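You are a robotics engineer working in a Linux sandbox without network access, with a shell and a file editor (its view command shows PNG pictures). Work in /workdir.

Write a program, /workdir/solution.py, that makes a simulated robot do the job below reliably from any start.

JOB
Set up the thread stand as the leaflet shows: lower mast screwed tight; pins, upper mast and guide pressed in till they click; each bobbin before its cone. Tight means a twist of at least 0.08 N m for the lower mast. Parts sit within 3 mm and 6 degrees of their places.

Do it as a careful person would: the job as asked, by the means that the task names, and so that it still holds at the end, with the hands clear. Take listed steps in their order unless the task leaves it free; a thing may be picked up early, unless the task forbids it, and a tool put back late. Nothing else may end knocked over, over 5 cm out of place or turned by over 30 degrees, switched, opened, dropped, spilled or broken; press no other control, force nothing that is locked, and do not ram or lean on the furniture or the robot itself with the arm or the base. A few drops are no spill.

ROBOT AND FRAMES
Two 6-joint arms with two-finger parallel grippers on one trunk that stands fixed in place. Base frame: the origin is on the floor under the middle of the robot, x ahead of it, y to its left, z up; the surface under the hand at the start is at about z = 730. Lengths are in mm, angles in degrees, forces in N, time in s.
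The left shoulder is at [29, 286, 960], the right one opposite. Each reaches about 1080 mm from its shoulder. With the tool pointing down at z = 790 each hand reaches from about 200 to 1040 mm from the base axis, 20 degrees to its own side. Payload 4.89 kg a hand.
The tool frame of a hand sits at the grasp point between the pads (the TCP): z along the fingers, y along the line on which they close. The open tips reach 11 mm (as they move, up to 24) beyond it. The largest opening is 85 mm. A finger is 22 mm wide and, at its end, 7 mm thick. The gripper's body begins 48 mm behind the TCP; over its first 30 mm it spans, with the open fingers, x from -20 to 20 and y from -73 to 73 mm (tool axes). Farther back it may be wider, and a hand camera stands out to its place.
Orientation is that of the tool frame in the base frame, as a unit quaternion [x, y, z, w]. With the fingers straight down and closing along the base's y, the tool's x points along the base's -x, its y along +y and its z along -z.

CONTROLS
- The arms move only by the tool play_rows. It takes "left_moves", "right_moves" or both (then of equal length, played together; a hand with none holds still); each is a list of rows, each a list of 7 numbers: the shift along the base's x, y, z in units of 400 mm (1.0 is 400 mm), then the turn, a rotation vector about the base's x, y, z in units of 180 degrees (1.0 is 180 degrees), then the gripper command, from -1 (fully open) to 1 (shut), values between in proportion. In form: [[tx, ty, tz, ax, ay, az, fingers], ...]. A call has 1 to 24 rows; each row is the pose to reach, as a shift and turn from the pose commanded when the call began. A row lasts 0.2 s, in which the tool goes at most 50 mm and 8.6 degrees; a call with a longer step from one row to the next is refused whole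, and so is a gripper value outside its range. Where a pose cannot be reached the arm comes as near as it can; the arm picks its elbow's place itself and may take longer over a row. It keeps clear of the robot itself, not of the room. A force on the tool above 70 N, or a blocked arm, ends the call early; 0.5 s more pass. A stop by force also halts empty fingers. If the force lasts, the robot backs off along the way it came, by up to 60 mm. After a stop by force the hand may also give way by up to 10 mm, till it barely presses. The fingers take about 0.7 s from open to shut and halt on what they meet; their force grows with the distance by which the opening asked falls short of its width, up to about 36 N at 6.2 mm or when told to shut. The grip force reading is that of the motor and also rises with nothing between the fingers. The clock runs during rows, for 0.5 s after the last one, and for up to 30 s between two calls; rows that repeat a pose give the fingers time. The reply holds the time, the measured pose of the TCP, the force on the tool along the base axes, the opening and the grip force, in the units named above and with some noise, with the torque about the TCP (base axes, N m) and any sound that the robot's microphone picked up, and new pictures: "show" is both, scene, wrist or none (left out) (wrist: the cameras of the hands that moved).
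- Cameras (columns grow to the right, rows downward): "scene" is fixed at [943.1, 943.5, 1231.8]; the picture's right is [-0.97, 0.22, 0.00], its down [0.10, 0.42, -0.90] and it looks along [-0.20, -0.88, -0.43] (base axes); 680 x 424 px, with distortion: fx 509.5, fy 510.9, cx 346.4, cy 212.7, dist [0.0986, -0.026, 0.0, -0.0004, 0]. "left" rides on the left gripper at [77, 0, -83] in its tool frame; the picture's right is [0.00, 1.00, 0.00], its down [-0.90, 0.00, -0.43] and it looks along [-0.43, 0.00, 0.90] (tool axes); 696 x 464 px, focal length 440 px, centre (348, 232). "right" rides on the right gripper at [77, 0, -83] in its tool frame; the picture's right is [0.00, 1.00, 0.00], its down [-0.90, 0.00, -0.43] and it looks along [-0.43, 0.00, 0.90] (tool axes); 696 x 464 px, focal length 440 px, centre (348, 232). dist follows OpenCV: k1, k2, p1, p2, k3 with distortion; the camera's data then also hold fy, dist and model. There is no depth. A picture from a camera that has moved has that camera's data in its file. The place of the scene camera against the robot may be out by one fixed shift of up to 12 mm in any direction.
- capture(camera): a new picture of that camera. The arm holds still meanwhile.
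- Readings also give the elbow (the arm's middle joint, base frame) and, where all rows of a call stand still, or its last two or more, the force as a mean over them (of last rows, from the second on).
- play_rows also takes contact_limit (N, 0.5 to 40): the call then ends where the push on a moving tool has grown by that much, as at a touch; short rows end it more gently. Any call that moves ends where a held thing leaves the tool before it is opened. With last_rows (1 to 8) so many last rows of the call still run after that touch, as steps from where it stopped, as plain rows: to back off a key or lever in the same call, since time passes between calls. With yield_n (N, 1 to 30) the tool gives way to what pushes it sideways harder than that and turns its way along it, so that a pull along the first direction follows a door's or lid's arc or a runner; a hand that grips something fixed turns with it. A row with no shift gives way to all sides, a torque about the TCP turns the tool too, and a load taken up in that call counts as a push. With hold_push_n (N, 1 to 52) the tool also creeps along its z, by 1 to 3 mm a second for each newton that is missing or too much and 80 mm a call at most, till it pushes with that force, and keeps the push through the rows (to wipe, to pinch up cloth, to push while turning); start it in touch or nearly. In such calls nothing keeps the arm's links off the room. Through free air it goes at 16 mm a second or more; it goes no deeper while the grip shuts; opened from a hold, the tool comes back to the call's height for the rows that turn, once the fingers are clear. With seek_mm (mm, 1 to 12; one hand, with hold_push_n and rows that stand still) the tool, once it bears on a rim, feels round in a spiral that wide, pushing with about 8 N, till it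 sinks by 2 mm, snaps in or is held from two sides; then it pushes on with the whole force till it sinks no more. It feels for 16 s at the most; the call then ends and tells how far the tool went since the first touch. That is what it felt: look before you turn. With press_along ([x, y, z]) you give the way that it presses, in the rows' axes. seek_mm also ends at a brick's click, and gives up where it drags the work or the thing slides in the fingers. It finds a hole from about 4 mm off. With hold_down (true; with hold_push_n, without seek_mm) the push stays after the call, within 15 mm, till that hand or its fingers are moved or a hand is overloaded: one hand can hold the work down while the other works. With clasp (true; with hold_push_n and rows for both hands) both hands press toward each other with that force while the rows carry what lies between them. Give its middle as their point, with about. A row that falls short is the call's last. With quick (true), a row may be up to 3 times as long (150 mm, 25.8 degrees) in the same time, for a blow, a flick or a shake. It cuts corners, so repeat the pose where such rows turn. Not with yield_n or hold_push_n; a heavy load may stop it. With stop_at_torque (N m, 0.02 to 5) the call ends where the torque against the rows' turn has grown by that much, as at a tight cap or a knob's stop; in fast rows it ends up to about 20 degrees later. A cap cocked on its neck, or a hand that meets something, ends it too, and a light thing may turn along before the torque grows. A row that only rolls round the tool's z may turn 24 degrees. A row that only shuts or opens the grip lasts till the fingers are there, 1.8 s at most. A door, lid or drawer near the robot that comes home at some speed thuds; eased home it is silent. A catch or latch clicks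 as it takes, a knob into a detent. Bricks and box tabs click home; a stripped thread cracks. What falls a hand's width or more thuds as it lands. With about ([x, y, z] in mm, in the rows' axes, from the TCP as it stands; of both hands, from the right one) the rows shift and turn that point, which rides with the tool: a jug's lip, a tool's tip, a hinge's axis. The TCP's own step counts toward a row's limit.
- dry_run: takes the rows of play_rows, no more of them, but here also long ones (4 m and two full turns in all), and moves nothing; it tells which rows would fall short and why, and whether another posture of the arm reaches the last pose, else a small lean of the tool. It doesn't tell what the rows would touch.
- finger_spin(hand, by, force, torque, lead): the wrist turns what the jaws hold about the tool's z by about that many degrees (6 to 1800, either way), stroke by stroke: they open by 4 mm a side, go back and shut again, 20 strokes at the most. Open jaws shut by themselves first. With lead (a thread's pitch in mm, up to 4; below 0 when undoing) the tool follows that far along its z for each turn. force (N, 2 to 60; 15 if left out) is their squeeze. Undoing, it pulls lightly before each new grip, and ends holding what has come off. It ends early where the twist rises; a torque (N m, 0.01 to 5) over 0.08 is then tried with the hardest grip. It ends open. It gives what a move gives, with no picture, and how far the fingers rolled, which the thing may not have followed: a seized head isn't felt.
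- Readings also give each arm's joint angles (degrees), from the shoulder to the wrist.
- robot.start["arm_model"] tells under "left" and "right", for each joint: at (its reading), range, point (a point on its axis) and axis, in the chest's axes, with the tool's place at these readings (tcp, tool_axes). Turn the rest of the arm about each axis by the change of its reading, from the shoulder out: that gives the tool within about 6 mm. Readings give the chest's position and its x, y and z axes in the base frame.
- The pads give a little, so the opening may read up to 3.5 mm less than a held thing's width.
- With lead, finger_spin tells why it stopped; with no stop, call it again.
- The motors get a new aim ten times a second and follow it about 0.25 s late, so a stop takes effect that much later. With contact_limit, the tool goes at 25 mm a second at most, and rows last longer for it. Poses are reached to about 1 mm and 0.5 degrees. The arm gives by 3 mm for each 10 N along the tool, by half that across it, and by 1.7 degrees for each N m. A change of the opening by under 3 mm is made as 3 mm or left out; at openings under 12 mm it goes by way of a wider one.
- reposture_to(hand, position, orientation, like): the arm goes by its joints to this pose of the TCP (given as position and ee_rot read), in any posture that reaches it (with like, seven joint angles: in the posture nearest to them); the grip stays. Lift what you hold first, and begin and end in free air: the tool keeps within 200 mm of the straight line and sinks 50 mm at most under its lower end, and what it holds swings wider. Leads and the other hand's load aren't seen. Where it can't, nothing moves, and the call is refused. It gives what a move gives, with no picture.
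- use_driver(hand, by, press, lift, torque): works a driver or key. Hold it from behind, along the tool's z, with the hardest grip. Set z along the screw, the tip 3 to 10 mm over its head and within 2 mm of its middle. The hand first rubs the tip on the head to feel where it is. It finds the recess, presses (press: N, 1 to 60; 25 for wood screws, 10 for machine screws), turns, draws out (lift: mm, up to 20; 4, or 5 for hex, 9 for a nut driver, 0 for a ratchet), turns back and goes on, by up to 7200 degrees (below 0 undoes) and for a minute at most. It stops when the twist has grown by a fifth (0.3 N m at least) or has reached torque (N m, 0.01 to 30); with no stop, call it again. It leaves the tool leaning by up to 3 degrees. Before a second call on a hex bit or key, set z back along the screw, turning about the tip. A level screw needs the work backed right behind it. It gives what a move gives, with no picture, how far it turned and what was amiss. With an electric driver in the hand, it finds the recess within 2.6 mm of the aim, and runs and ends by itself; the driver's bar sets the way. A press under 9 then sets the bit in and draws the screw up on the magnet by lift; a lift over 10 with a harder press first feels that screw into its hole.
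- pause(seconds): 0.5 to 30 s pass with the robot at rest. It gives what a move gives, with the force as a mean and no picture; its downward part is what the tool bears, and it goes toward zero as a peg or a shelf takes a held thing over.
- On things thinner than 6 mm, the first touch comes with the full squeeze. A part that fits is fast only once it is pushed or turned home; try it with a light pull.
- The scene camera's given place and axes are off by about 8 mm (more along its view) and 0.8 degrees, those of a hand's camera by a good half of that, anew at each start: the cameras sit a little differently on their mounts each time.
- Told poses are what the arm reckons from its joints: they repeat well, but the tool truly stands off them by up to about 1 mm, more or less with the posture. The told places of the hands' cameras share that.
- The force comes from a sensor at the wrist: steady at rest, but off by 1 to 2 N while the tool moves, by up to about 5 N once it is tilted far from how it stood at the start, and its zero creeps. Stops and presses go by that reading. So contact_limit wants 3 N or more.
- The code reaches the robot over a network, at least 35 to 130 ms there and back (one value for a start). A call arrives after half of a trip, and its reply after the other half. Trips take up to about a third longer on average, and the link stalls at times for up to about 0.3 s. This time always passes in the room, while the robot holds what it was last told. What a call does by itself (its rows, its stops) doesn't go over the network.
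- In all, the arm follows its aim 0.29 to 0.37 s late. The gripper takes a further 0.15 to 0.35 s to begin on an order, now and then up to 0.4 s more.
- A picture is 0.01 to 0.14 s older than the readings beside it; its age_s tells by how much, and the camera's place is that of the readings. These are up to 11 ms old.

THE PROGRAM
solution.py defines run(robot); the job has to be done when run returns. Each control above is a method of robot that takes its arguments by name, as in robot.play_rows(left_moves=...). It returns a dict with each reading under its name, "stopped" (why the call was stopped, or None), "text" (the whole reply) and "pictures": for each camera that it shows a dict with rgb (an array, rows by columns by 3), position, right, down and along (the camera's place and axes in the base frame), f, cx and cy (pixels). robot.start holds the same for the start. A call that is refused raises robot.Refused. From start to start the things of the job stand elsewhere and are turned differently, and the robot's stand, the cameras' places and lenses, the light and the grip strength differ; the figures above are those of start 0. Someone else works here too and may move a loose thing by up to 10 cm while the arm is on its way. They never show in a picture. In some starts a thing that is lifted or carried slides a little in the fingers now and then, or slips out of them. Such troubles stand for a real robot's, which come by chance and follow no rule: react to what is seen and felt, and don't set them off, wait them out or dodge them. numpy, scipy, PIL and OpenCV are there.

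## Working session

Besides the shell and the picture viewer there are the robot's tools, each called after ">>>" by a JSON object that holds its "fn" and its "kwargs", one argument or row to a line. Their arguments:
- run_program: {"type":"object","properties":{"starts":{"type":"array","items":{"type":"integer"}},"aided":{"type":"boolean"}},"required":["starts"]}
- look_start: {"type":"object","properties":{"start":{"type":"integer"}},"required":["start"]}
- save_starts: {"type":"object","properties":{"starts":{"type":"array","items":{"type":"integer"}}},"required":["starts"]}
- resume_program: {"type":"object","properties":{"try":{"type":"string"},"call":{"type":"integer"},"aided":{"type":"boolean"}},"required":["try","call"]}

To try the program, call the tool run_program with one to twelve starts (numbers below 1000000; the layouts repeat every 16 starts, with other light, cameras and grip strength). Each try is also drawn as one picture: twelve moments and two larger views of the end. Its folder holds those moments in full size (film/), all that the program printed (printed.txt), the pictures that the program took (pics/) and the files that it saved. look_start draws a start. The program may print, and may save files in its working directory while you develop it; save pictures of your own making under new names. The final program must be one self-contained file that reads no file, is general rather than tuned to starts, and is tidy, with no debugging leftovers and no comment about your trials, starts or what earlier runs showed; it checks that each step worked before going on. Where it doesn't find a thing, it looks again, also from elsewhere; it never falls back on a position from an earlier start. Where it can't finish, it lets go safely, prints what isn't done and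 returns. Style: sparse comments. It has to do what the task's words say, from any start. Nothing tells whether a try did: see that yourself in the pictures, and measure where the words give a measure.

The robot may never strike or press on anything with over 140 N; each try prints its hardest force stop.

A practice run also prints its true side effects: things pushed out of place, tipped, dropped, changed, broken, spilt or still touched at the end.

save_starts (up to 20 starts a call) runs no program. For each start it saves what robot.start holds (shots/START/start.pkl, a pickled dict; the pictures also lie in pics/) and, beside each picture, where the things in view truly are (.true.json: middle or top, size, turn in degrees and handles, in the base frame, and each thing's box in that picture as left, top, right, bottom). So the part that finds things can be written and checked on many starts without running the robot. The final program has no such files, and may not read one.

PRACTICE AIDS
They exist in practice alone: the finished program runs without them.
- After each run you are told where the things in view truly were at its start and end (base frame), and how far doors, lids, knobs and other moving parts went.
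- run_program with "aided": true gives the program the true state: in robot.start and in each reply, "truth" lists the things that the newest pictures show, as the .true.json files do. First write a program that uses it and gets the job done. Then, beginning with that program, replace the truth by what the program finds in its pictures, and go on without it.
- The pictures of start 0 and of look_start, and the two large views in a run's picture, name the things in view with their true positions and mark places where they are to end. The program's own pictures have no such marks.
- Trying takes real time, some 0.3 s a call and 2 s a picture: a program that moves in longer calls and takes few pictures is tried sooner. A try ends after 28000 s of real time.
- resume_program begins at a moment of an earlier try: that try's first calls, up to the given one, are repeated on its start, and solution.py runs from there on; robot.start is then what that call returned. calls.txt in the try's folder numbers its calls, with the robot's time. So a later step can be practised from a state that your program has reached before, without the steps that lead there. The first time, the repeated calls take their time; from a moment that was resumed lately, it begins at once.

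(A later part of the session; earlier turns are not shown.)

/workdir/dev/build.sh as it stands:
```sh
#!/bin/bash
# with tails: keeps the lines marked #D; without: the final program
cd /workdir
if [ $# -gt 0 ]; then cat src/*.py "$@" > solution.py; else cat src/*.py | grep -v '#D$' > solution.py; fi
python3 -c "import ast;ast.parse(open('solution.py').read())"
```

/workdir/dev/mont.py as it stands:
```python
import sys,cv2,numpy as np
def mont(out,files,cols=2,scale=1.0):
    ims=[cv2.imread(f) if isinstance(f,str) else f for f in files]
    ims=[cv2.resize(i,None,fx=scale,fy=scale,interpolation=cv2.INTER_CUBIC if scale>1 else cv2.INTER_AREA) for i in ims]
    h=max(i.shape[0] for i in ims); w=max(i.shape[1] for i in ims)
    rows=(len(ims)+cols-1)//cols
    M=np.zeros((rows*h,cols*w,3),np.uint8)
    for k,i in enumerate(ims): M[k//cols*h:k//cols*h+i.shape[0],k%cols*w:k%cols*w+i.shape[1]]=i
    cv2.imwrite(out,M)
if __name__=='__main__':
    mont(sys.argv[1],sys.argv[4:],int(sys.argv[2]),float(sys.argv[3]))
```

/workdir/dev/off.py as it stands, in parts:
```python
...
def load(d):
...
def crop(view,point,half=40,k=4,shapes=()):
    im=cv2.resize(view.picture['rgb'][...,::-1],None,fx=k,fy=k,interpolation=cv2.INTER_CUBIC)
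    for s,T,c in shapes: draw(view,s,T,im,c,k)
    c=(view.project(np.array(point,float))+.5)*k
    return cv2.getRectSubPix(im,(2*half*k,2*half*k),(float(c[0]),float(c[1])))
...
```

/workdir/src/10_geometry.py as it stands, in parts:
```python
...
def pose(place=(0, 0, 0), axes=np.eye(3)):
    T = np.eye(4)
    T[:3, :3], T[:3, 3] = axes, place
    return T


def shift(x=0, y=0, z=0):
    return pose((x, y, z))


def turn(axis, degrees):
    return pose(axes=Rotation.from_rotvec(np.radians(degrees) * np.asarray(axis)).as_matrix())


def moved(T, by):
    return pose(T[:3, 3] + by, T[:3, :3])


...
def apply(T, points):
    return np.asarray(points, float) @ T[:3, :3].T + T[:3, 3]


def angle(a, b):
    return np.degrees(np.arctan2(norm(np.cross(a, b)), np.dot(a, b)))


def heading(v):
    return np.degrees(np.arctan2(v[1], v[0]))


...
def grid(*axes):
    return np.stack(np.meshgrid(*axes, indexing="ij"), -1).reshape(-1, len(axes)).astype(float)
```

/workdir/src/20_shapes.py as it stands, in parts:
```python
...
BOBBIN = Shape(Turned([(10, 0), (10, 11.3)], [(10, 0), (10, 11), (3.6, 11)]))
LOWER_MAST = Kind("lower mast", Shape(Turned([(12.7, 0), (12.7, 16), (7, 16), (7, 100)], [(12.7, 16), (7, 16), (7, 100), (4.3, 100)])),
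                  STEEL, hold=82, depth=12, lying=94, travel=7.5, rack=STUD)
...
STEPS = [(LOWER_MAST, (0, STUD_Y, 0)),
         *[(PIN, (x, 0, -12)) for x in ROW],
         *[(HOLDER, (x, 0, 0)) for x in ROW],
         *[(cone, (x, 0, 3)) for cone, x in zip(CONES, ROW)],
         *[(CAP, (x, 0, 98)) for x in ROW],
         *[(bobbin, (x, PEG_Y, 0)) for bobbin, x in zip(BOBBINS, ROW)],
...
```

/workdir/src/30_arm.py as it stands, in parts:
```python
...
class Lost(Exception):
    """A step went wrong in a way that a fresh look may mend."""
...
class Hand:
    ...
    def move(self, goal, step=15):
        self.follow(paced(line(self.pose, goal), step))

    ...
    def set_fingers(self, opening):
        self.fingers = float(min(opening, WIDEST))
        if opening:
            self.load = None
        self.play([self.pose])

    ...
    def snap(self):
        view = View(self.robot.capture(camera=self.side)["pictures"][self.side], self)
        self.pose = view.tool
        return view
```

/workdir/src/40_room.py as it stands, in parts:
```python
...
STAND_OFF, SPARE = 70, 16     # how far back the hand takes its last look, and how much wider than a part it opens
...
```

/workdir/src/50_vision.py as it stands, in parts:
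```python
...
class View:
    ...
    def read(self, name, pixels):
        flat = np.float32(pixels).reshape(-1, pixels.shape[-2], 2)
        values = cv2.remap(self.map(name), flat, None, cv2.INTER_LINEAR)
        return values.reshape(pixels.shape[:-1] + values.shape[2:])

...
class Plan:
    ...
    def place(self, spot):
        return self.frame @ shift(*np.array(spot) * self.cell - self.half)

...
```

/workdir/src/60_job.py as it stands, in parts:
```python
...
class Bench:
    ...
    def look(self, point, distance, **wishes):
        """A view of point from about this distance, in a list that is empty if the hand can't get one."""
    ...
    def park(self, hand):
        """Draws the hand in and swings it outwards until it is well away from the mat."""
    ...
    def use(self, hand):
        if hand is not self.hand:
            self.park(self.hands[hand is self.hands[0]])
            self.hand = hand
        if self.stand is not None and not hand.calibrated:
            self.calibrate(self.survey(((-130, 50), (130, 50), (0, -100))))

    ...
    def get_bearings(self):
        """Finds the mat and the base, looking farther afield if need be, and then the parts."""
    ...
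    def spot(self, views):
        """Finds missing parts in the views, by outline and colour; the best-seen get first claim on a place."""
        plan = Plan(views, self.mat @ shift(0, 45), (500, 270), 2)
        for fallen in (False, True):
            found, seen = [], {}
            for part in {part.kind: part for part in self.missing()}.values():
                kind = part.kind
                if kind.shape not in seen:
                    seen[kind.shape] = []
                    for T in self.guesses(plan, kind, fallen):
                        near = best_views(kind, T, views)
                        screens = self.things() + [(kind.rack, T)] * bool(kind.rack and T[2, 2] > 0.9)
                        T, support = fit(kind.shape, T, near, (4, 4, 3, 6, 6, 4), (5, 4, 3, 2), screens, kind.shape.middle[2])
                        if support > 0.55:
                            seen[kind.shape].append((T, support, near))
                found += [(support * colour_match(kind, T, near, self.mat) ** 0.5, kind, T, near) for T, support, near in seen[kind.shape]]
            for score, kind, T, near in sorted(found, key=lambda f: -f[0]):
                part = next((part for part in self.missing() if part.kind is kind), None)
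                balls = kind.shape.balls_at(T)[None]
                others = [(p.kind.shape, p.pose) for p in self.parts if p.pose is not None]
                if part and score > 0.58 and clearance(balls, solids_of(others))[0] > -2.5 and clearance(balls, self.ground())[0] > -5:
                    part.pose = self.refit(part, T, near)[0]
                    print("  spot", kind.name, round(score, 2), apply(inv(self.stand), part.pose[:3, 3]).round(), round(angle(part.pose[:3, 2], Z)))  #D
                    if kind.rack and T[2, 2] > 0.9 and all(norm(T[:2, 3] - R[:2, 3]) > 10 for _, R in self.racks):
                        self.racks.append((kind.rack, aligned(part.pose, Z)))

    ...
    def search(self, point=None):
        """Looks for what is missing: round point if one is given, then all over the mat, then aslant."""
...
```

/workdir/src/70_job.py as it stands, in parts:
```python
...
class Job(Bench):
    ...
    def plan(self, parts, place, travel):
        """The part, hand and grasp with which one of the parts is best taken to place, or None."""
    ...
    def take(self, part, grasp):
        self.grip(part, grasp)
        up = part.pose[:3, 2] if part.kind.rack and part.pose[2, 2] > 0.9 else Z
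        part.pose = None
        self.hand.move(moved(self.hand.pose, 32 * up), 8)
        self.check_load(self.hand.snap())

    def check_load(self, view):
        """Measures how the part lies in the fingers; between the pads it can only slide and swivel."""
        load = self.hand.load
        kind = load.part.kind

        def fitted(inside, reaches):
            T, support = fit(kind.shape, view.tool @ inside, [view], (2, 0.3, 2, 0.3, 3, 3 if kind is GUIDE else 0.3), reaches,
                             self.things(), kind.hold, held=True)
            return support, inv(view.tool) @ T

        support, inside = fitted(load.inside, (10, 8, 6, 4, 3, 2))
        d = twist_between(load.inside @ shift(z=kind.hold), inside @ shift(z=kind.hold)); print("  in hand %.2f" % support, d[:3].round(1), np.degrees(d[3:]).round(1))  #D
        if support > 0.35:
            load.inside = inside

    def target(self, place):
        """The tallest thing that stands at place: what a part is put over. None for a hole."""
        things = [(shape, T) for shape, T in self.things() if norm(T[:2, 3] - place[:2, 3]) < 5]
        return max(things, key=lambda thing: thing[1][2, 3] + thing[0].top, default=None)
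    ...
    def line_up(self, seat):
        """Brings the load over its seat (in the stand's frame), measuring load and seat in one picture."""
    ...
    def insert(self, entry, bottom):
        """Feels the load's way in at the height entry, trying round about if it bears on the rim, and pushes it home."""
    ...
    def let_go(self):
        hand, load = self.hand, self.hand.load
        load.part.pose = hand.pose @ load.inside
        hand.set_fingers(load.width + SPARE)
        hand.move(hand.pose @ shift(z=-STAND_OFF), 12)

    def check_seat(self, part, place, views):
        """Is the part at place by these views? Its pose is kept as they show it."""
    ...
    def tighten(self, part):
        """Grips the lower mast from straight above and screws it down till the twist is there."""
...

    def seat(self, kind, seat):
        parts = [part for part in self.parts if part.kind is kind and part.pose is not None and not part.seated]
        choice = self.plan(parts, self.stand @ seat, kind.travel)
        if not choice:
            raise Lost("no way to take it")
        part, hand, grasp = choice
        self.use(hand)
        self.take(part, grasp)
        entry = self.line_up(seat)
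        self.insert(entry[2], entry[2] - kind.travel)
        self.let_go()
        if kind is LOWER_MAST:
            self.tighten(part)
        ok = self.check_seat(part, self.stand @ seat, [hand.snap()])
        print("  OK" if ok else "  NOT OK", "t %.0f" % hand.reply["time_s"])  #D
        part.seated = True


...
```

View /tmp/a.png

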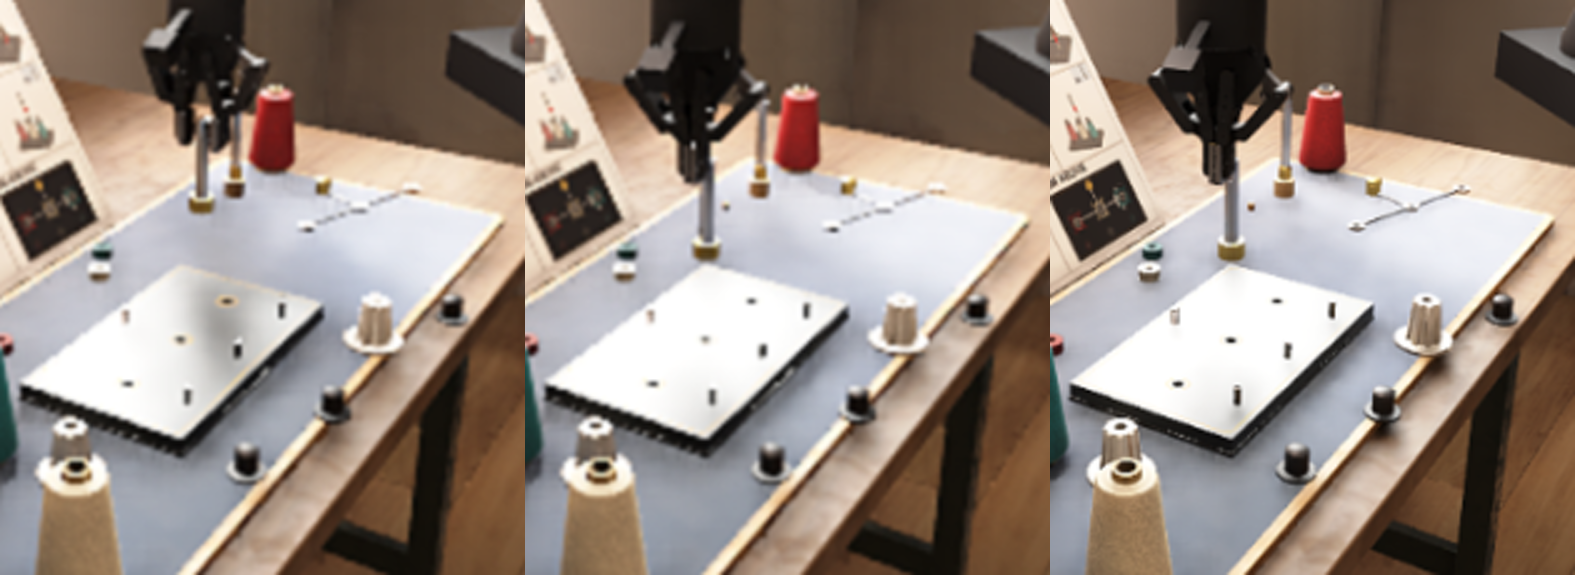

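View /workdir/runs/011_start0/pics/046_left.png

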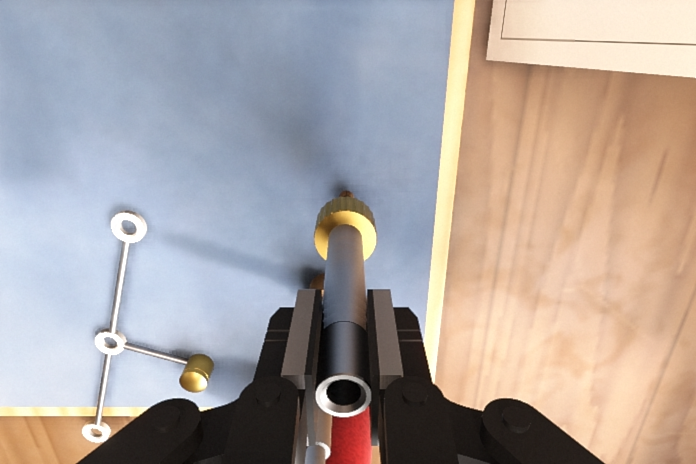

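```bash
cd /workdir && python3 - <<'EOF'
import re
s=open('src/70_job.py').read()
i=s.index('    def seat(self, kind, seat):')
s=s[:i]+'''    def at_hand(self, kind, place):
        """The loose parts of this kind; only the one that stands at place, if one does."""
        if not any(part.kind is kind and part.pose is not None and not part.seated for part in self.parts):
            self.search()
        parts = [part for part in self.parts if part.kind is kind and part.pose is not None and not part.seated]
        if not parts:
            raise Lost("it is nowhere in sight")
        return [part for part in parts if self.threaded(part, place)] or parts

    def threaded(self, part, place):
        off = part.pose[:3, 3] - place[:3, 3]
        return norm(off[:2]) < 4 and -4 < off[2] < part.kind.travel + 1 and angle(part.pose[:3, 2], Z) < 12

    def seat(self, kind, seat):
        """One try at a step, from wherever the last one ended."""
        if not self.hand.load:
            parts = self.at_hand(kind, self.stand @ seat)
            if self.threaded(parts[0], self.stand @ seat):
                return self.settle(parts[0], seat)
            choice = self.plan(parts, self.stand @ seat, kind.travel)
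            if not choice:
                raise Lost("there is no way to take it")
            part, hand, grasp = choice
            self.use(hand)
            self.take(part, grasp)
        part = self.hand.load.part
        entry = self.line_up(seat)
        self.insert(entry[2], entry[2] - kind.travel)
        self.let_go()
        self.settle(part, seat)

    def settle(self, part, seat):
        if part.kind is LOWER_MAST:
            self.tighten(part)
        ok = self.check_seat(part, self.stand @ seat, [self.hand.snap()])
        print("  OK" if ok else "  NOT OK", "t %.0f" % self.hand.reply["time_s"])  #D
        part.seated = True

    def recover(self):
        """Backs off after a mishap and looks for whatever is not where it was."""
        hand = self.hand
        point = hand.pose[:3, 3] * [1, 1, 0] + self.mat[2, 3] * Z
        if hand.load:
            hand.move(moved(hand.pose, 15 * Z), 8)
            return
        if hand.fingers < 1 < hand.opening:
            hand.set_fingers(hand.opening + SPARE)
        hand.move(hand.pose @ shift(z=-STAND_OFF), 12)
        self.search(point)

    def assemble(self):
        for kind, seat in STEPS:
            for _ in range(6):
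                try:
                    self.seat(kind, shift(*seat))
                    break
                except Lost as trouble:
                    print(f"{kind.name}: {trouble}")
                    self.recover()
            else:
                return


def run(robot):
    job = Job(robot)
    job.get_bearings()
    job.assemble()
    job.look(job.stand[:3, 3] + 60 * Z, 330, tilt=30, yaw=heading(job.stand[:3, 1]))
    job.park(job.hand)
'''
s=s.replace('''        support, inside = fitted(load.inside, (10, 8, 6, 4, 3, 2))
''','''        support, inside = fitted(load.inside, (10, 8, 6, 4, 3, 2))
        middle = apply(load.inside, kind.hold * Z)
        for x, z, swivel in grid((-6, 0, 6), (-5, 0, 5, 10), (-8, 0, 8)):
            slid = shift(*middle + [x, 0, z]) @ turn(Y, swivel) @ shift(*-middle) @ load.inside
            other = fitted(slid, (10, 7, 4, 2))
            if other[0] > support + 0.06:
                support, inside = fitted(other[1], (4, 3, 2))
''')
open('src/70_job.py','w').write(s)
s=open('src/60_job.py').read()
s=s.replace('''print("  spot", kind.name, round(score, 2),''','''self.hand.reply["time_s"] < 70 and score > 0.7 or print("  spot", kind.name, round(score, 2),''')
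open('src/60_job.py','w').write(s)
EOF
dev/build.sh dev/rec.py
```

```text
(no output)
```

>>> {"fn": "run_program", "kwargs": {
  "starts": [0]
}}

```text
start 0: the program ran to its end; ended at 943 s after 438 calls; force stops 0; side effects: ts upper is still touched; picture: runs/012_start0/film.png
truly, at the start (base frame, mm): stand base middle [725.0, 124.0, 754.0], turned -135.0 degrees; cone holder middle [840.0, 263.0, 759.0], turned -131.0 degrees; red thread cone middle [515.0, -262.0, 786.0], turned -139.0 degrees; spool cap middle [471.0, 97.0, 740.0], turned -7.0 degrees; red wound bobbin middle [866.0, 81.0, 745.0], turned -135.0 degrees; cone holder middle [996.0, 401.0, 759.0], turned 120.0 degrees; cream thread cone middle [857.0, 386.0, 786.0], turned -113.0 degrees; spool cap middle [634.0, 230.0, 749.0], turned -163.0 degrees; cream wound bobbin middle [762.0, -32.0, 745.0], turned -150.0 degrees; cone holder middle [561.0, 136.0, 759.0], turned -40.0 degrees; teal thread cone middle [899.0, 227.0, 786.0], turned 45.0 degrees; spool cap middle [721.0, 288.0, 749.0], turned -56.0 degrees; teal wound bobbin middle [750.0, -78.0, 745.0], turned -18.0 degrees; spool pin middle [1040.0, 240.0, 802.0], turned -135.0 degrees; spool pin middle [1001.0, 201.0, 802.0], turned -135.0 degrees; spool pin middle [962.0, 162.0, 802.0], turned -135.0 degrees
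truly, at the end (base frame, mm): stand base middle [732.0, 41.0, 754.0], turned 159.0 degrees; cone holder middle [657.0, 70.0, 775.0], turned 151.0 degrees; red thread cone middle [807.0, 13.0, 806.0], turned -174.0 degrees; spool cap middle [658.0, 70.0, 864.0], turned -81.0 degrees; red wound bobbin middle [825.0, 60.0, 761.0], turned 101.0 degrees; cone holder middle [807.0, 12.0, 775.0], turned 42.0 degrees; cream thread cone middle [732.0, 42.0, 806.0], turned -144.0 degrees; spool cap middle [733.0, 42.0, 864.0], turned 96.0 degrees; cream wound bobbin middle [751.0, 89.0, 761.0], turned -148.0 degrees; cone holder middle [732.0, 41.0, 775.0], turned -24.0 degrees; teal thread cone middle [658.0, 71.0, 806.0], turned -59.0 degrees; spool cap middle [807.0, 13.0, 864.0], turned -119.0 degrees; teal wound bobbin middle [596.0, 147.0, 745.0], turned 32.0 degrees; lower mast middle [712.0, -10.0, 805.0], turned 174.0 degrees; upper mast middle [428.0, 632.0, 1093.0], turned -40.0 degrees; thread guide middle [474.0, -155.0, 748.0], turned -155.0 degrees
 [v88 c360]  in hand 0.80 [-0.7 -0.1  1.4] [ 0.   1.4 -0. ]
  stand 0.97 [0.4 0.5 0.3]
  target 0.68 [-0.7  0.1 -0. ]
  [v89 c362]  in hand 0.81 [-0.6  0.   0.9] [ 0.  -0.1  0. ]
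  stand 0.95 [-0.1  0.  -0.5]
  target 0.64 [ 0.1 -0.1  0. ]
  probe [0. 0.] sunk 5.0 [1.0, -1.0, 2.5]
  push 5 left 11.6 False [0.9, -0.8, 1.1]
  push 10 left 10.1 False [3.3, -3.6, 0.9]
  [v90 c370]  seat 0.33 [  0.3 -50.5  10.3] askew 0.4
  NOT OK t 815
plan teal bobbin left cost 0.9 tilt 10 tip 4.5
  [v91 c373]  close look 0.75 [ 0.4 -0.1  0. ] 0.0
  grip 19.6 of 20.0
  [v92 c378]  in hand 0.80 [-4.6 -0.2  4.7] [ 0.  -4.1 -0. ]
  [v93 c380]  in hand 0.77 [ 0.2 -0.  -0.2] [ 0.   0.5 -0. ]
  stand 0.99 [0.1 0.2 0.2]
  target 0.68 [-0.2 -0.1 -0. ]
  probe [0. 0.] sunk 5.0 [-0.2, 0.4, 2.8]
  push 5 left 11.0 False [0.2, 0.2, 1.5]
  push 10 left 11.0 False [0.2, 0.2, 1.7]
  [v94 c388]  seat 0.27 [ 80.4 -51.8  12.1] askew 0.6
  NOT OK t 850
plan upper mast left cost 0.6 tilt 0 tip 80.0
  [v95 c391]  close look 0.80 [-0.5 -0.3 -0. ] 0.4
  grip 10.0 of 10.0
  [v96 c396]  in hand 0.81 [-0.6 -0.1  0.2] [ 0.1  0.5 -0. ]
  [v97 c398]  in hand 0.77 [ 0. -0. -0.] [-0.1  0.1  0. ]
  stand 0.98 [-0.6  0.1 -0.9]
  target 0.85 [-0.2  0.5  1.1]
  probe [0. 0.] sunk 5.0 [0.1, 0.2, -0.1]
  push 22 left -1.7 False [-1.8, 1.1, 15.2]
  push 30 left -9.6 True [-4.5, -0.1, 21.7]
upper mast: the left arm fell short of its pose (None)
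  [v98 c408]  [v99 c410]  [v100 c412]plan upper mast left cost 0.6 tilt 0 tip 80.0
  [v101 c415]  close look 0.72 [-0.1 -0.3  0.2] 0.4
  grip 10.0 of 10.0
  [v102 c420]  in hand 0.66 [-6.2 -0.4 -1.2] [-0.4 -8.4 -0. ]
  [v103 c422]  in hand 0.68 [7.4 0.1 1.3] [ 0.1 -7.4  0. ]
  stand 0.03 [-0.5  0.5  0. ]
  target 0.21 [-0.7 -0.2  1.1]
upper mast: its seat is not where it was
  [v104 c425]  in hand 0.61 [-4.2 -0.1 10.4] [-0.1 -7.3 -0. ]
  stand 0.03 [ 0.5 -0.5  0. ]
  target 0.25 [-0.9 -0.3  1.1]
upper mast: its seat is not where it was
  [v105 c428]  in hand 0.63 [-5.7  0.  11.6] [ 0. -7.  0.]
  stand 0.01 [ 0.   0.1 -0. ]
  target 0.24 [-0.   0.3  1.1]
upper mast: its seat is not where it was
  [v106 c431]  in hand 0.79 [-1.6 -0.1  4.2] [ 0.1 -9.1  0.1]
  stand 0.04 [-0.1  0.1 -0. ]
  target 0.33 [ 0.2 -0.3  1.1]
upper mast: its seat is not where it was
  [v107 c434]  in hand 0.71 [-5.   0.1  9.4] [ -0.2 -12.   -0.2]
  stand 0.01 [ 0.  -0.1 -0. ]
  target 0.25 [-0.6  0.7  1.1]
upper mast: its seat is not where it was
  !! 436 heard: pop
  [v108 c437]real 1508 s, cpu 102 s
```

View /workdir/runs/012_start0/film.png

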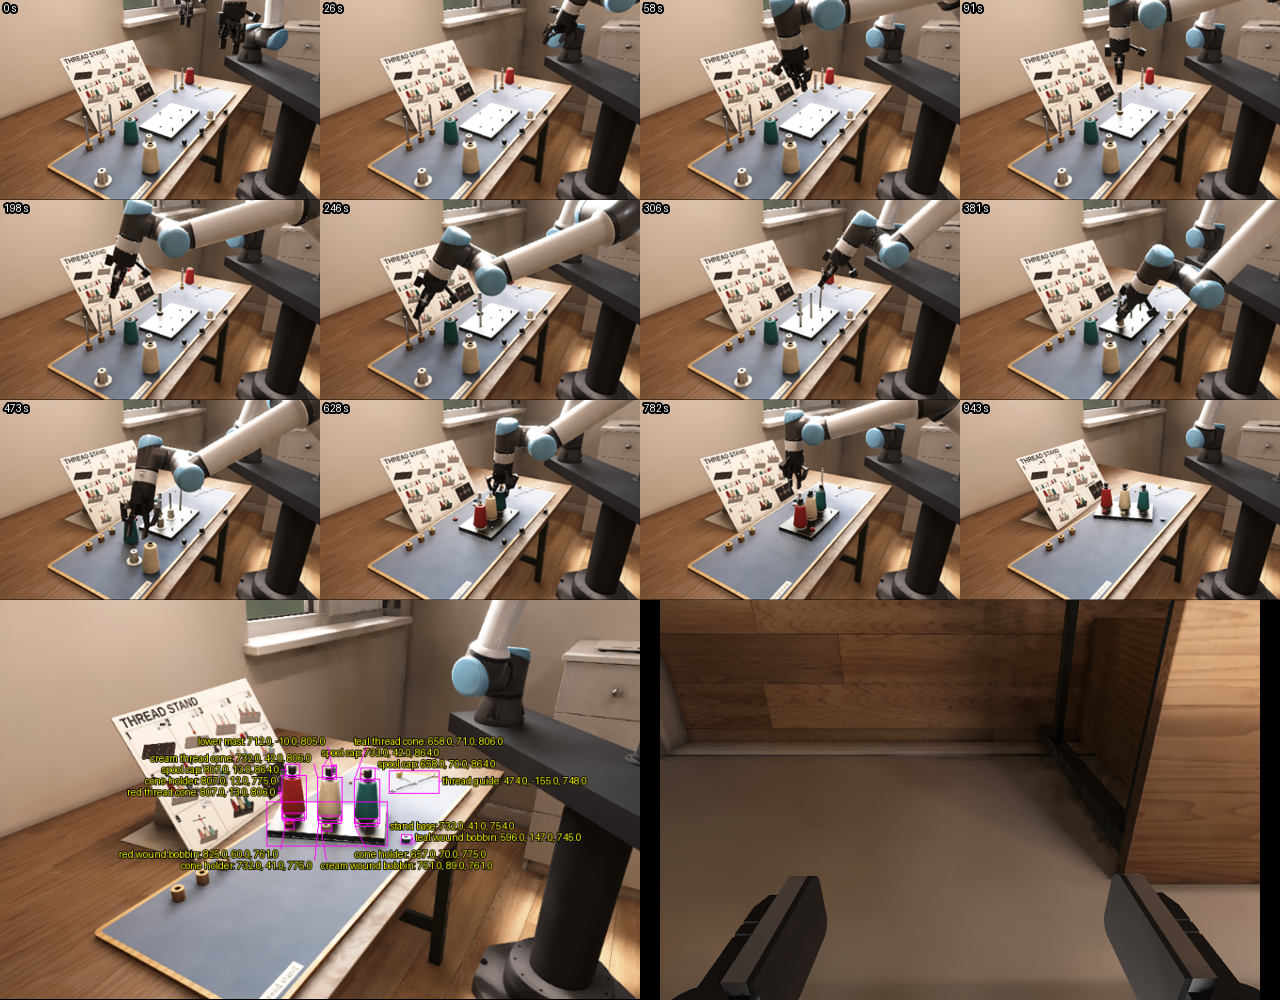

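```bash
cd /workdir && head -200 runs/012_start0/printed.txt | cut -c1-150 | grep -v "^  spot.* 0.[78]" | head -215
```

```text
calib left 14 0.95 [724.4 123.9 754.1] -134.98
mat [  1.4  23.5 -15.9]
plan lower mast left cost 0.1 tilt 0 tip 70.0
  [v14 c32]  close look 0.84 [-0.3 -0.1 -0. ] 0.2
  grip 14.0 of 14.0
  [v15 c37]  in hand 0.79 [-0.9  0.   0.1] [ 0.1  0.3 -0. ]
  [v16 c39]  in hand 0.75 [0.3 0.1 0.7] [ 0.1 -0.5 -0. ]
  stand 0.99 [-0.   0.1 -0.5]
  target 0.87 [ 0.1 -0.3  0. ]
  probe [0. 0.] sunk 5.0 [-0.3, 0.6, -0.5]
  push 5 left -2.5 False [-0.3, 0.0, 0.0]
  [v17 c48]  close look 0.79 [-0.3  0.4  0.2] 0.2
  grip 14.0 of 14.0
  spin 930.0 None [763.7  86.  848.1]
  spin 47.0 the twist at the wrist rose to the torque asked for [763.4  85.8 848.2]
  [v18 c57]  seat 0.87 [-0.5 54.3  1.1] askew 0.4
  OK t 191
plan pin left cost 1.5 tilt 20 tip 102.6
  [v19 c60]  close look 0.86 [-0.  -0.2 -0. ] 0.1
  grip 8.0 of 8.0
  [v20 c65]  in hand 0.88 [-0.1 -0.1  0.3] [ 0.   0.5 -0. ]
  [v21 c67]  in hand 0.77 [-0.7  0.1  0.7] [-0.   0.1  0. ]
  stand 0.99 [ 0.4 -0.1  0.5]
  probe [0. 0.] sunk 5.0 [0.3, -0.1, 2.6]
  push 22 left -1.2 True [-1.2, -0.1, 17.2]
pin: the left arm fell short of its pose (None)
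  [v22 c76]  [v23 c78]  [v24 c80]  [v25 c81]  seat 0.87 [-79.7   0.2 -11.1] askew 0.4
  OK t 233
plan pin left cost 1.9 tilt 30 tip 103.3
  [v26 c84]  close look 0.91 [ 0.4  0.  -0. ] 0.3
  grip 8.0 of 8.0
  [v27 c89]  in hand 0.79 [ 1.  -0.1  0.4] [ 0.1 -0.9 -0.1]
  [v28 c91]  in hand 0.81 [0.2 0.1 0.1] [ 0.   0.6 -0. ]
  stand 0.96 [ 0.3 -0.1 -0. ]
  probe [0. 0.] sunk 5.0 [0.5, -0.6, 2.2]
  push 22 left -2.1 True [-1.5, -0.2, 15.6]
pin: the left arm fell short of its pose (None)
  [v29 c100]  [v30 c102]  [v31 c104]  [v32 c105]  seat 0.81 [ -0.1  -0.7 -14.2] askew 1.3
  OK t 279
plan pin left cost 2.4 tilt 30 tip 103.3
  [v33 c108]  close look 0.91 [ 0.3 -0.2 -0. ] 0.3
  grip 8.0 of 8.0
  [v34 c113]  in hand 0.87 [-0.3 -0.1 -0. ] [ 0.1  0.1 -0. ]
  [v35 c116]  in hand 0.85 [ 0. -0.  0.] [ 0.   0.6 -0. ]
  stand 0.98 [0.  0.2 0.1]
  probe [0. 0.] sunk 1.6 [-0.1, -0.2, 1.3]
  probe [1.1 0. ] sunk 0.5 [0.3, -0.2, 1.2]
  probe [0.6 1. ] sunk 0.2 [0.7, -0.3, 1.8]
  probe [-0.5  1. ] sunk 1.4 [0.0, -0.1, 1.8]
  probe [-1.1  0. ] sunk 5.0 [0.4, -0.1, 3.6]
  push 22 left -0.7 True [-1.6, 0.0, 19.6]
pin: the left arm fell short of its pose (None)
  [v36 c137]  [v37 c139]  [v38 c141]  [v39 c142]  seat 0.80 [ 80.5  -0.4 -11.9] askew 0.3
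  OK t 345
plan cone holder left cost 1.5 tilt 30 tip 23.1
  [v40 c145]  close look 0.89 [-0.  -0.5  0. ] 0.0
  grip 26.4 of 26.4
  [v41 c150]  in hand 0.86 [-0.3 -0.1  0.1] [ 0.2 -0.6 -0.1]
  [v42 c152]  in hand 0.79 [-0.3 -0.   0.7] [ 0.2  0.4 -0.1]
  stand 0.89 [-0.2 -0.2 -0.1]
  target 0.78 [-0.1  0.7  0.9]
  probe [0. 0.] sunk 5.0 [0.7, -0.2, 1.0]
  slide left 8.0 [0.4, -0.3, 0.9]
  push 5 left 0.3 False [0.3, -0.3, 2.2]
  [v43 c160]  seat 0.84 [-80.4  -0.6   0.6] askew 0.5
  OK t 387
plan cone holder left cost 1.5 tilt 30 tip 23.1
  [v44 c163]  close look 0.88 [-0.1 -0.8  0. ] 0.0
  grip 0.0 of 26.4
cone holder: the fingers closed to 0 mm, not on it
  [v45 c169]  [v46 c171]  [v47 c173]  spot cone holder 0.89 [-275.  -26.  -16.] 0
plan cone holder left cost 1.5 tilt 30 tip 23.1
  [v48 c176]  close look 0.85 [ 0.2 -0.2 -0.1] 0.0
  grip 26.0 of 26.4
  [v49 c181]  in hand 0.86 [0.1 0.  0. ] [-0.1 -1.1  0. ]
  [v50 c183]  in hand 0.84 [ 0.1 -0.   0. ] [-0.   0.2  0. ]
  stand 0.96 [ 0.1  0.1 -0.2]
  target 0.78 [ 2.6 -2.5 -2.3]
  probe [0. 0.] sunk 2.3 [0.6, 0.0, 1.1]
  probe [1.1 0. ] sunk 5.0 [0.7, 0.0, 0.4]
  slide left 8.0 [-3.6, 0.5, 3.1]
  push 5 left 2.2 False [-3.9, 0.8, 2.0]
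  push 10 left 2.0 False [-3.8, 0.7, 2.0]
  [v51 c195]  seat 0.82 [-0.5  1.4  0.9] askew 0.5
  OK t 462
plan cone holder left cost 2.2 tilt 30 tip 23.1
  [v52 c198]  close look 0.87 [ 0.3 -0.2 -0.2] 0.0
  grip 25.6 of 26.4
  [v53 c203]  in hand 0.82 [-0.2  0.   0.1] [-0.2 -0.8  0.1]
  [v54 c205]  in hand 0.72 [ 0.1 -0.1 -0.1] [ 0.  -0.1 -0. ]
  stand 0.99 [ 0.2  0.1 -0.3]
  target 0.78 [-0.2  0.1  0.1]
  probe [0. 0.] sunk 5.0 [0.2, -0.5, 0.4]
  slide left 8.0 [0.3, -0.6, 0.2]
  push 5 left 0.7 False [0.5, -0.4, 1.3]
  [v55 c213]  seat 0.81 [80.6  0.4  1.2] askew 0.8
  OK t 506
plan red cone left cost 0.1 tilt 0 tip 58.0
  [v56 c217]  close look 0.79 [ 0.2  0.3 -0. ] 0.0
  grip 42.8 of 43.3
  [v57 c222]  in hand 0.74 [-0.  -0.1  0.5] [-0.1 -0.1 -0. ]
  [v58 c225]  in hand 0.73 [0.1 0.  2. ] [ 0.1 -0.2 -0. ]
  stand 0.98 [-0.3 -0.2 -0.1]
  target 0.85 [0.6 2.  0.9]
  probe [0. 0.] sunk 5.0 [0.1, 0.3, -0.2]
  slide left 8.0 [0.3, -0.4, -0.2]
  push 5 left 1.8 False [0.8, -0.4, 0.7]
  push 10 left 1.8 False [0.4, -0.3, 1.5]
  [v59 c234]  seat 0.83 [-82.3  -0.9   4.1] askew 0.5
  NOT OK t 555
plan cream cone left cost 0.1 tilt 0 tip 58.0
  [v60 c237]  close look 0.80 [0.4 0.2 0. ] 0.0
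  grip 42.8 of 43.3
  [v61 c242]  in hand 0.79 [ 0.2 -0.1 -0. ] [-0.  -0.2 -0. ]
  [v62 c244]  in hand 0.77 [ 0.  -0.1  0.8] [ 0.1 -0.1  0. ]
  stand 0.98 [0.2 0.1 0. ]
  target 0.84 [ 5.  -2.5 -2.3]
  probe [0. 0.] sunk 5.0 [0.6, 0.3, -0.1]
  slide left 8.0 [-3.1, 1.5, 1.9]
  push 5 left 2.9 False [-3.1, 1.4, 1.6]
  push 10 left 2.8 False [-3.1, 1.6, 1.8]
  [v63 c253]  seat 0.79 [-1.2  2.1  4.7] askew 0.6
  NOT OK t 594
plan teal cone left cost 0.4 tilt 10 tip 58.2
  [v64 c256]  close look 0.79 [-0.1  0.2 -0.2] 0.0
  grip 42.0 of 43.3
  [v65 c261]  in hand 0.77 [-0.3 -0.1  0. ] [-0.   0.3  0. ]
  [v66 c263]  in hand 0.75 [ 0.1 -0.  -0.1] [-0.  -0.4  0. ]
  stand 0.99 [ 0.2  0.1 -0. ]
  target 0.92 [-0.  -0.3  0.1]
  probe [0. 0.] sunk 5.0 [0.3, 0.0, 0.5]
  slide left 8.0 [0.3, 0.1, 0.4]
  push 5 left 1.7 False [0.8, 0.2, 1.8]
  push 10 left 1.7 False [0.6, 0.0, 1.9]
  [v67 c272]  seat 0.82 [79.8  0.7  3.8] askew 0.3
  OK t 634
plan cap left cost 0.6 tilt 0 tip 6.0
  [v68 c275]  close look 0.85 [0.5 0.  0. ] 0.0
  grip 16.8 of 16.8
  [v69 c280]  in hand 0.71 [-0.6 -0.   0.6] [ 0.  -1.8  0. ]
  [v70 c282]  in hand 0.81 [-0.1 -0.   0.2] [-0.   0.9 -0. ]
  stand 0.99 [-0.4 -0.2  0.2]
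  target 0.45 [-1.7  0.7  0.9]
  probe [0. 0.] sunk 5.0 [0.1, 0.4, 0.5]
  push 5 left 0.9 False [0.4, 0.5, 1.6]
  [v71 c289]  seat 0.89 [-79.9  -1.5  99.2] askew 0.2
  OK t 666
plan cap left cost 0.6 tilt 0 tip 6.0
  [v72 c292]  close look 0.87 [0.4 0.  0. ] 0.0
  grip 16.8 of 16.8
  [v73 c297]  in hand 0.79 [-0.7 -0.1  0.3] [-0.  -0.9 -0. ]
  [v74 c299]  in hand 0.78 [-0.2 -0.1  0.4] [-0.   0.3 -0. ]
  stand 0.97 [ 0.1 -0.1 -0.2]
  target 0.70 [ 1.9 -1.4 -2.3]
  probe [0. 0.] sunk 5.0 [0.0, 0.4, 0.8]
  push 5 left 0.4 False [-0.4, -0.1, 1.5]
  [v75 c306]  seat 0.80 [-1.   2.5 98.3] askew 0.2
  NOT OK t 696
plan cap left cost 0.5 tilt 0 tip 6.0
  [v76 c309]  close look 0.84 [-0.1  0.2  0.1] 0.0
  grip 16.4 of 16.8
  [v77 c314]  in hand 0.84 [-1.3 -0.   0.5] [-0.  -1.6 -0. ]
  [v78 c316]  in hand 0.77 [-0.1  0.   0.1] [-0.   0.3 -0. ]
  stand 0.97 [0.2 0.3 0.1]
  target 0.57 [-0.5  0.8  0.1]
  probe [0. 0.] sunk 5.0 [-0.1, 0.1, 0.3]
  push 5 left 1.0 False [-0.3, 0.5, 1.7]
  [v79 c323]  seat 0.86 [79.2 -0.8 98.5] askew 0.2
  OK t 727
plan red bobbin left cost 0.9 tilt 10 tip 4.5
  [v80 c326]  close look 0.72 [-0.1 -0.3 -0.1] 0.0
  grip 19.6 of 20.0
  [v81 c331]  in hand 0.79 [-4.7 -0.2  4.9] [ 0.  -1.3 -0. ]
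  [v82 c333]  in hand 0.72 [ 1.1 -0.  -1.4] [ 0.  -2.1 -0. ]
  stand 0.99 [-0.1 -0.4  0.1]
  target 0.66 [-0.1  0.1 -0. ]
  [v83 c335]  in hand 0.74 [ 0.3  0.1 -0.7] [ 0.   1.9 -0. ]
  stand 0.98 [0.1 0.1 0.2]
  target 0.58 [-0.1  0.1 -0. ]
  [v84 c337]  in hand 0.74 [ 0.5  0.1 -0.6] [ 0.   0.8 -0. ]
  stand 0.99 [-0.2 -0.2  0. ]
  target 0.65 [-0.1  0.2 -0. ]
  probe [0. 0.] sunk 2.6 [0.0, 0.2, 1.0]
  probe [1.1 0. ] sunk 5.0 [1.6, 0.0, 2.9]
  push 5 left 9.8 False [3.4, -2.8, -1.0]
  push 10 left -3.0 False [1.4, -3.0, 6.5]
  [v85 c348]  seat 0.84 [-81.1 -50.3  -3.7] askew 0.2
  NOT OK t 774
plan cream bobbin left cost 0.8 tilt 0 tip 2.5
  [v86 c352]  close look 0.83 [ 0.2  0.1 -0. ] 0.0
  grip 19.6 of 20.0
  [v87 c357]  in hand 0.76 [-1.   0.  -0.5] [-0.  -3.1 -0. ]
  [v88 c360]  in hand 0.80 [-0.7 -0.1  1.4] [ 0.   1.4 -0. ]
  stand 0.97 [0.4 0.5 0.3]
  target 0.68 [-0.7  0.1 -0. ]
  [v89 c362]  in hand 0.81 [-0.6  0.   0.9] [ 0.  -0.1  0. ]
  stand 0.95 [-0.1  0.  -0.5]
  target 0.64 [ 0.1 -0.1  0. ]
  probe [0. 0.] sunk 5.0 [1.0, -1.0, 2.5]
  push 5 left 11.6 False [0.9, -0.8, 1.1]
```

```bash
cd /workdir
cat > dev/calls.py <<'EOF'
import pickle,sys,numpy as np
r=pickle.load(open(sys.argv[1]+'/rec.pkl','rb')); side=sys.argv[4] if len(sys.argv)>4 else 'left'
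t0=None
for i,(n,k,o) in enumerate(r['log'],1):
    if int(sys.argv[2])<=i<=int(sys.argv[3]):
        if n=='capture': print(i,'capture'); continue
        rows=k.get(side+'_moves'); d=np.round(np.array(rows[-1][:3])*400,1).tolist() if rows else ''
        extra=[l for l in o['text'].splitlines() if l.startswith(('heard','stopped'))]
        print(i,'t%.1f'%o['time_s'],n if n!='play_rows' else '%dr'%len(rows or []),d,{a:b for a,b in k.items() if 'moves' not in a} or '',o[side+'_position'],'F',o[side+'_ft_force'],'w',o[side+'_opening'],' '.join(e[:8]+'..'+e[-28:] if len(e)>40 else e for e in extra))
EOF
python3 dev/calls.py runs/012_start0 66 75; echo; python3 dev/calls.py runs/012_start0 338 348; echo;  python3 dev/calls.py runs/012_start0 363 370; echo; python3 dev/calls.py runs/012_start0 381 388; echo; python3 dev/calls.py runs/012_start0 399 407;  python3 -c "
import pickle
r=pickle.load(open('runs/012_start0/rec.pkl','rb'))
print(r['log'][70][2]['text'][-420:])"
```

```text
66 t208.5 11r [-180.6, -1.9, -6.3]  [776.8, 161.6, 888.7] F [-0.2, 0.2, 0.2] w 8.0 
67 capture
68 t210.6 5r [-0.3, 19.9, 0.0]  [776.5, 181.3, 888.6] F [0.1, -0.4, 0.1] w 8.0 
69 t211.7 2r [0.0, 0.0, -6.0]  [776.3, 181.4, 882.7] F [0.2, -0.6, 0.6] w 8.0 
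70 t214.1 8r [0.0, 0.0, -8.0] {'contact_limit': 4} [776.5, 181.4, 875.6] F [0.3, -0.1, 2.6] w 8.0 
71 t217.6 14r [0.0, 0.0, -17.3] {'contact_limit': 22} [776.0, 181.4, 866.6] F [-1.2, -0.1, 17.2] w 8.0 heard: snap
72 t219.8 1r [0.0, 0.0, 0.0]  [776.0, 181.4, 866.6] F [0.3, -0.4, 0.4] w 23.6 
73 t222.1 8r [-23.6, 6.1, 65.6]  [752.7, 187.6, 923.1] F [0.1, -0.3, 0.2] w 23.6 
74 t224.4 8r [-23.8, 6.1, 65.5]  [728.4, 193.6, 988.6] F [0.6, -0.5, 0.3] w 23.6 
75 t228.3 15r [51.8, 16.0, -33.2]  [780.9, 209.3, 955.1] F [-0.3, -0.6, 0.3] w 23.6 

338 t755.9 2r [0.3, 0.1, 0.0]  [739.3, 220.6, 834.7] F [0.0, 0.3, 0.3] w 19.6 
339 t758.0 7r [0.0, 0.0, -32.4]  [739.6, 220.3, 801.9] F [0.0, 0.8, 0.3] w 19.6 
340 t760.2 8r [0.0, 0.0, -8.0] {'contact_limit': 4} [739.6, 220.1, 796.6] F [0.0, 0.2, 1.0] w 19.6 stopped ..as far along as the tool got
341 t761.6 3r [0.0, 0.0, 5.6]  [739.7, 220.1, 802.2] F [-0.1, -0.4, 0.4] w 19.6 
342 t762.7 2r [1.1, 0.0, 0.0]  [740.8, 220.2, 802.1] F [0.2, 0.1, 0.2] w 19.6 
343 t765.1 8r [0.0, 0.0, -8.0] {'contact_limit': 4} [741.6, 219.8, 795.1] F [1.6, 0.0, 2.9] w 19.6 
344 t766.6 12r [0.0, 0.0, -14.7] {'contact_limit': 5} [741.8, 219.5, 794.0] F [3.4, -2.8, -1.0] w 19.6 stopped ..as far along as the tool got
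345 t769.9 13r [0.0, 0.0, -16.2] {'contact_limit': 10} [741.7, 219.6, 781.2] F [1.4, -3.0, 6.5] w 19.6 
346 t771.7 1r [0.0, 0.0, 0.0]  [741.7, 219.6, 781.2] F [0.1, 0.1, 0.5] w 35.6 
347 t774.0 8r [-9.1, 5.3, 69.2]  [731.6, 225.4, 847.4] F [0.6, 0.0, 0.2] w 35.6 
348 capture

363 t803.5 2r [-0.2, 0.5, 0.0]  [687.9, 162.0, 832.0] F [0.2, 0.3, 0.4] w 19.6 
364 t805.4 6r [0.0, 0.0, -31.4]  [688.0, 162.1, 801.0] F [0.5, -0.2, 0.7] w 19.6 
365 t807.8 8r [0.0, 0.0, -8.0] {'contact_limit': 4} [688.3, 161.7, 794.2] F [1.0, -1.0, 2.5] w 19.6 
366 t809.1 12r [0.0, 0.0, -14.7] {'contact_limit': 5} [688.3, 161.7, 794.1] F [0.9, -0.8, 1.1] w 19.6 stopped ..as far along as the tool got
367 t810.8 14r [0.0, 0.0, -17.9] {'contact_limit': 10} [688.5, 161.3, 792.6] F [3.3, -3.6, 0.9] w 19.6 stopped ..as far along as the tool got
368 t812.7 1r [0.0, 0.0, 0.0]  [688.5, 161.3, 792.6] F [0.4, 0.7, 0.4] w 35.6 
369 t815.1 8r [0.6, -1.3, 70.0]  [688.2, 161.2, 862.4] F [0.1, 0.4, -0.3] w 35.6 
370 capture

381 t839.4 2r [-0.4, -0.2, 0.0]  [629.2, 110.6, 837.2] F [0.3, 0.0, 0.3] w 19.6 
382 t841.5 7r [0.0, 0.0, -32.3]  [628.0, 110.7, 805.2] F [0.2, 0.3, 0.2] w 19.6 
383 t843.8 8r [0.0, 0.0, -8.0] {'contact_limit': 4} [628.4, 110.7, 797.8] F [-0.2, 0.4, 2.8] w 19.6 
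384 t845.1 12r [0.0, 0.0, -14.7] {'contact_limit': 5} [628.4, 110.7, 797.8] F [0.2, 0.2, 1.5] w 19.6 stopped ..as far along as the tool got
385 t846.8 14r [0.0, 0.0, -17.3] {'contact_limit': 10} [628.5, 110.7, 797.8] F [0.2, 0.2, 1.7] w 19.6 stopped ..as far along as the tool got
386 t848.1 1r [0.0, 0.0, 0.0]  [628.5, 110.7, 797.8] F [-0.3, 0.6, 0.5] w 35.6 
387 t850.5 8r [-3.6, 6.1, 69.6]  [624.9, 116.6, 866.7] F [0.1, 0.1, -0.3] w 35.6 
388 capture

399 t872.8 5r [18.9, -0.1, 0.0]  [764.8, 86.1, 968.1] F [-0.3, 0.6, -0.5] w 10.0 
400 t873.9 2r [0.0, 0.0, -7.2]  [764.3, 86.2, 960.9] F [0.2, 0.6, -0.1] w 10.0 
401 t876.2 8r [0.0, 0.0, -8.0] {'contact_limit': 4} [764.7, 86.2, 952.8] F [0.1, 0.2, -0.1] w 10.0 
402 t880.6 18r [0.0, 0.0, -23.3] {'contact_limit': 22} [765.1, 86.0, 937.6] F [-1.8, 1.1, 15.2] w 10.0 
403 t883.3 10r [0.0, 0.0, -11.3] {'contact_limit': 30} [765.1, 86.2, 929.7] F [-4.5, -0.1, 21.7] w 10.0 heard: snap
404 t885.5 1r [0.0, 0.0, 0.0]  [765.0, 86.1, 929.7] F [-0.5, -0.1, 0.4] w 25.6 
405 t887.8 8r [0.2, 0.7, 70.0]  [764.8, 87.1, 988.1] F [0.4, 0.1, 0.0] w 25.6 
406 t890.1 8r [0.4, 0.5, 70.0]  [765.3, 87.7, 1058.0] F [-0.3, 0.2, -0.5] w 25.6 
407 t892.4 7r [7.7, 24.2, -102.6]  [773.0, 112.3, 955.6] F [0.0, -0.6, -0.3] w 25.6 
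 -0.001, 0.002]
right_ft_force: [1.0, -0.6, 0.3]
right_ft_torque: [0.08, 0.14, 0.0]
right_opening: 85.2
right_gripper_force: 0.0
right_joint angles: [-64.6, -15.8, 0.0, 105.5, 89.8, 90.0, -19.7]
right_elbow: [15.9, -312.0, 1368.9]
left joints allow a turn about the tool's z of: [160.0, -180.0]
chest position: [-0.5, -0.1, 959.9]
chest axes: [[1.0, 0.0, 0.0005], [0.0, 1.0, 0.0001], [-0.0005, -0.0001, 1.0]]
heard: snap
```

```bash
cd /workdir && cat > /tmp/a.py <<'EOF'
exec(open('/workdir/dev/off.py').read())
j,V,r=load('runs/012_start0')
ims=[]
for i in (81,84,85,87,89,90,93,94):
    v=V[i]; rec=v.rec
    if rec['load']:
        T=v.tool@rec['load'][1]; sh=[(BOBBIN,T,(0,255,0))]; p=T[:3,3]
    else:
        p=apply(rec['stand'],[{85:-80,90:0,94:80}[i],-52,5]); sh=[]
    ims.append(crop(v,p,65,3,sh))
cv2.imwrite('/tmp/a.png',np.vstack([np.hstack(ims[:4]),np.hstack(ims[4:])]))
EOF
python3 /tmp/a.py
```

```text
(no output)
```

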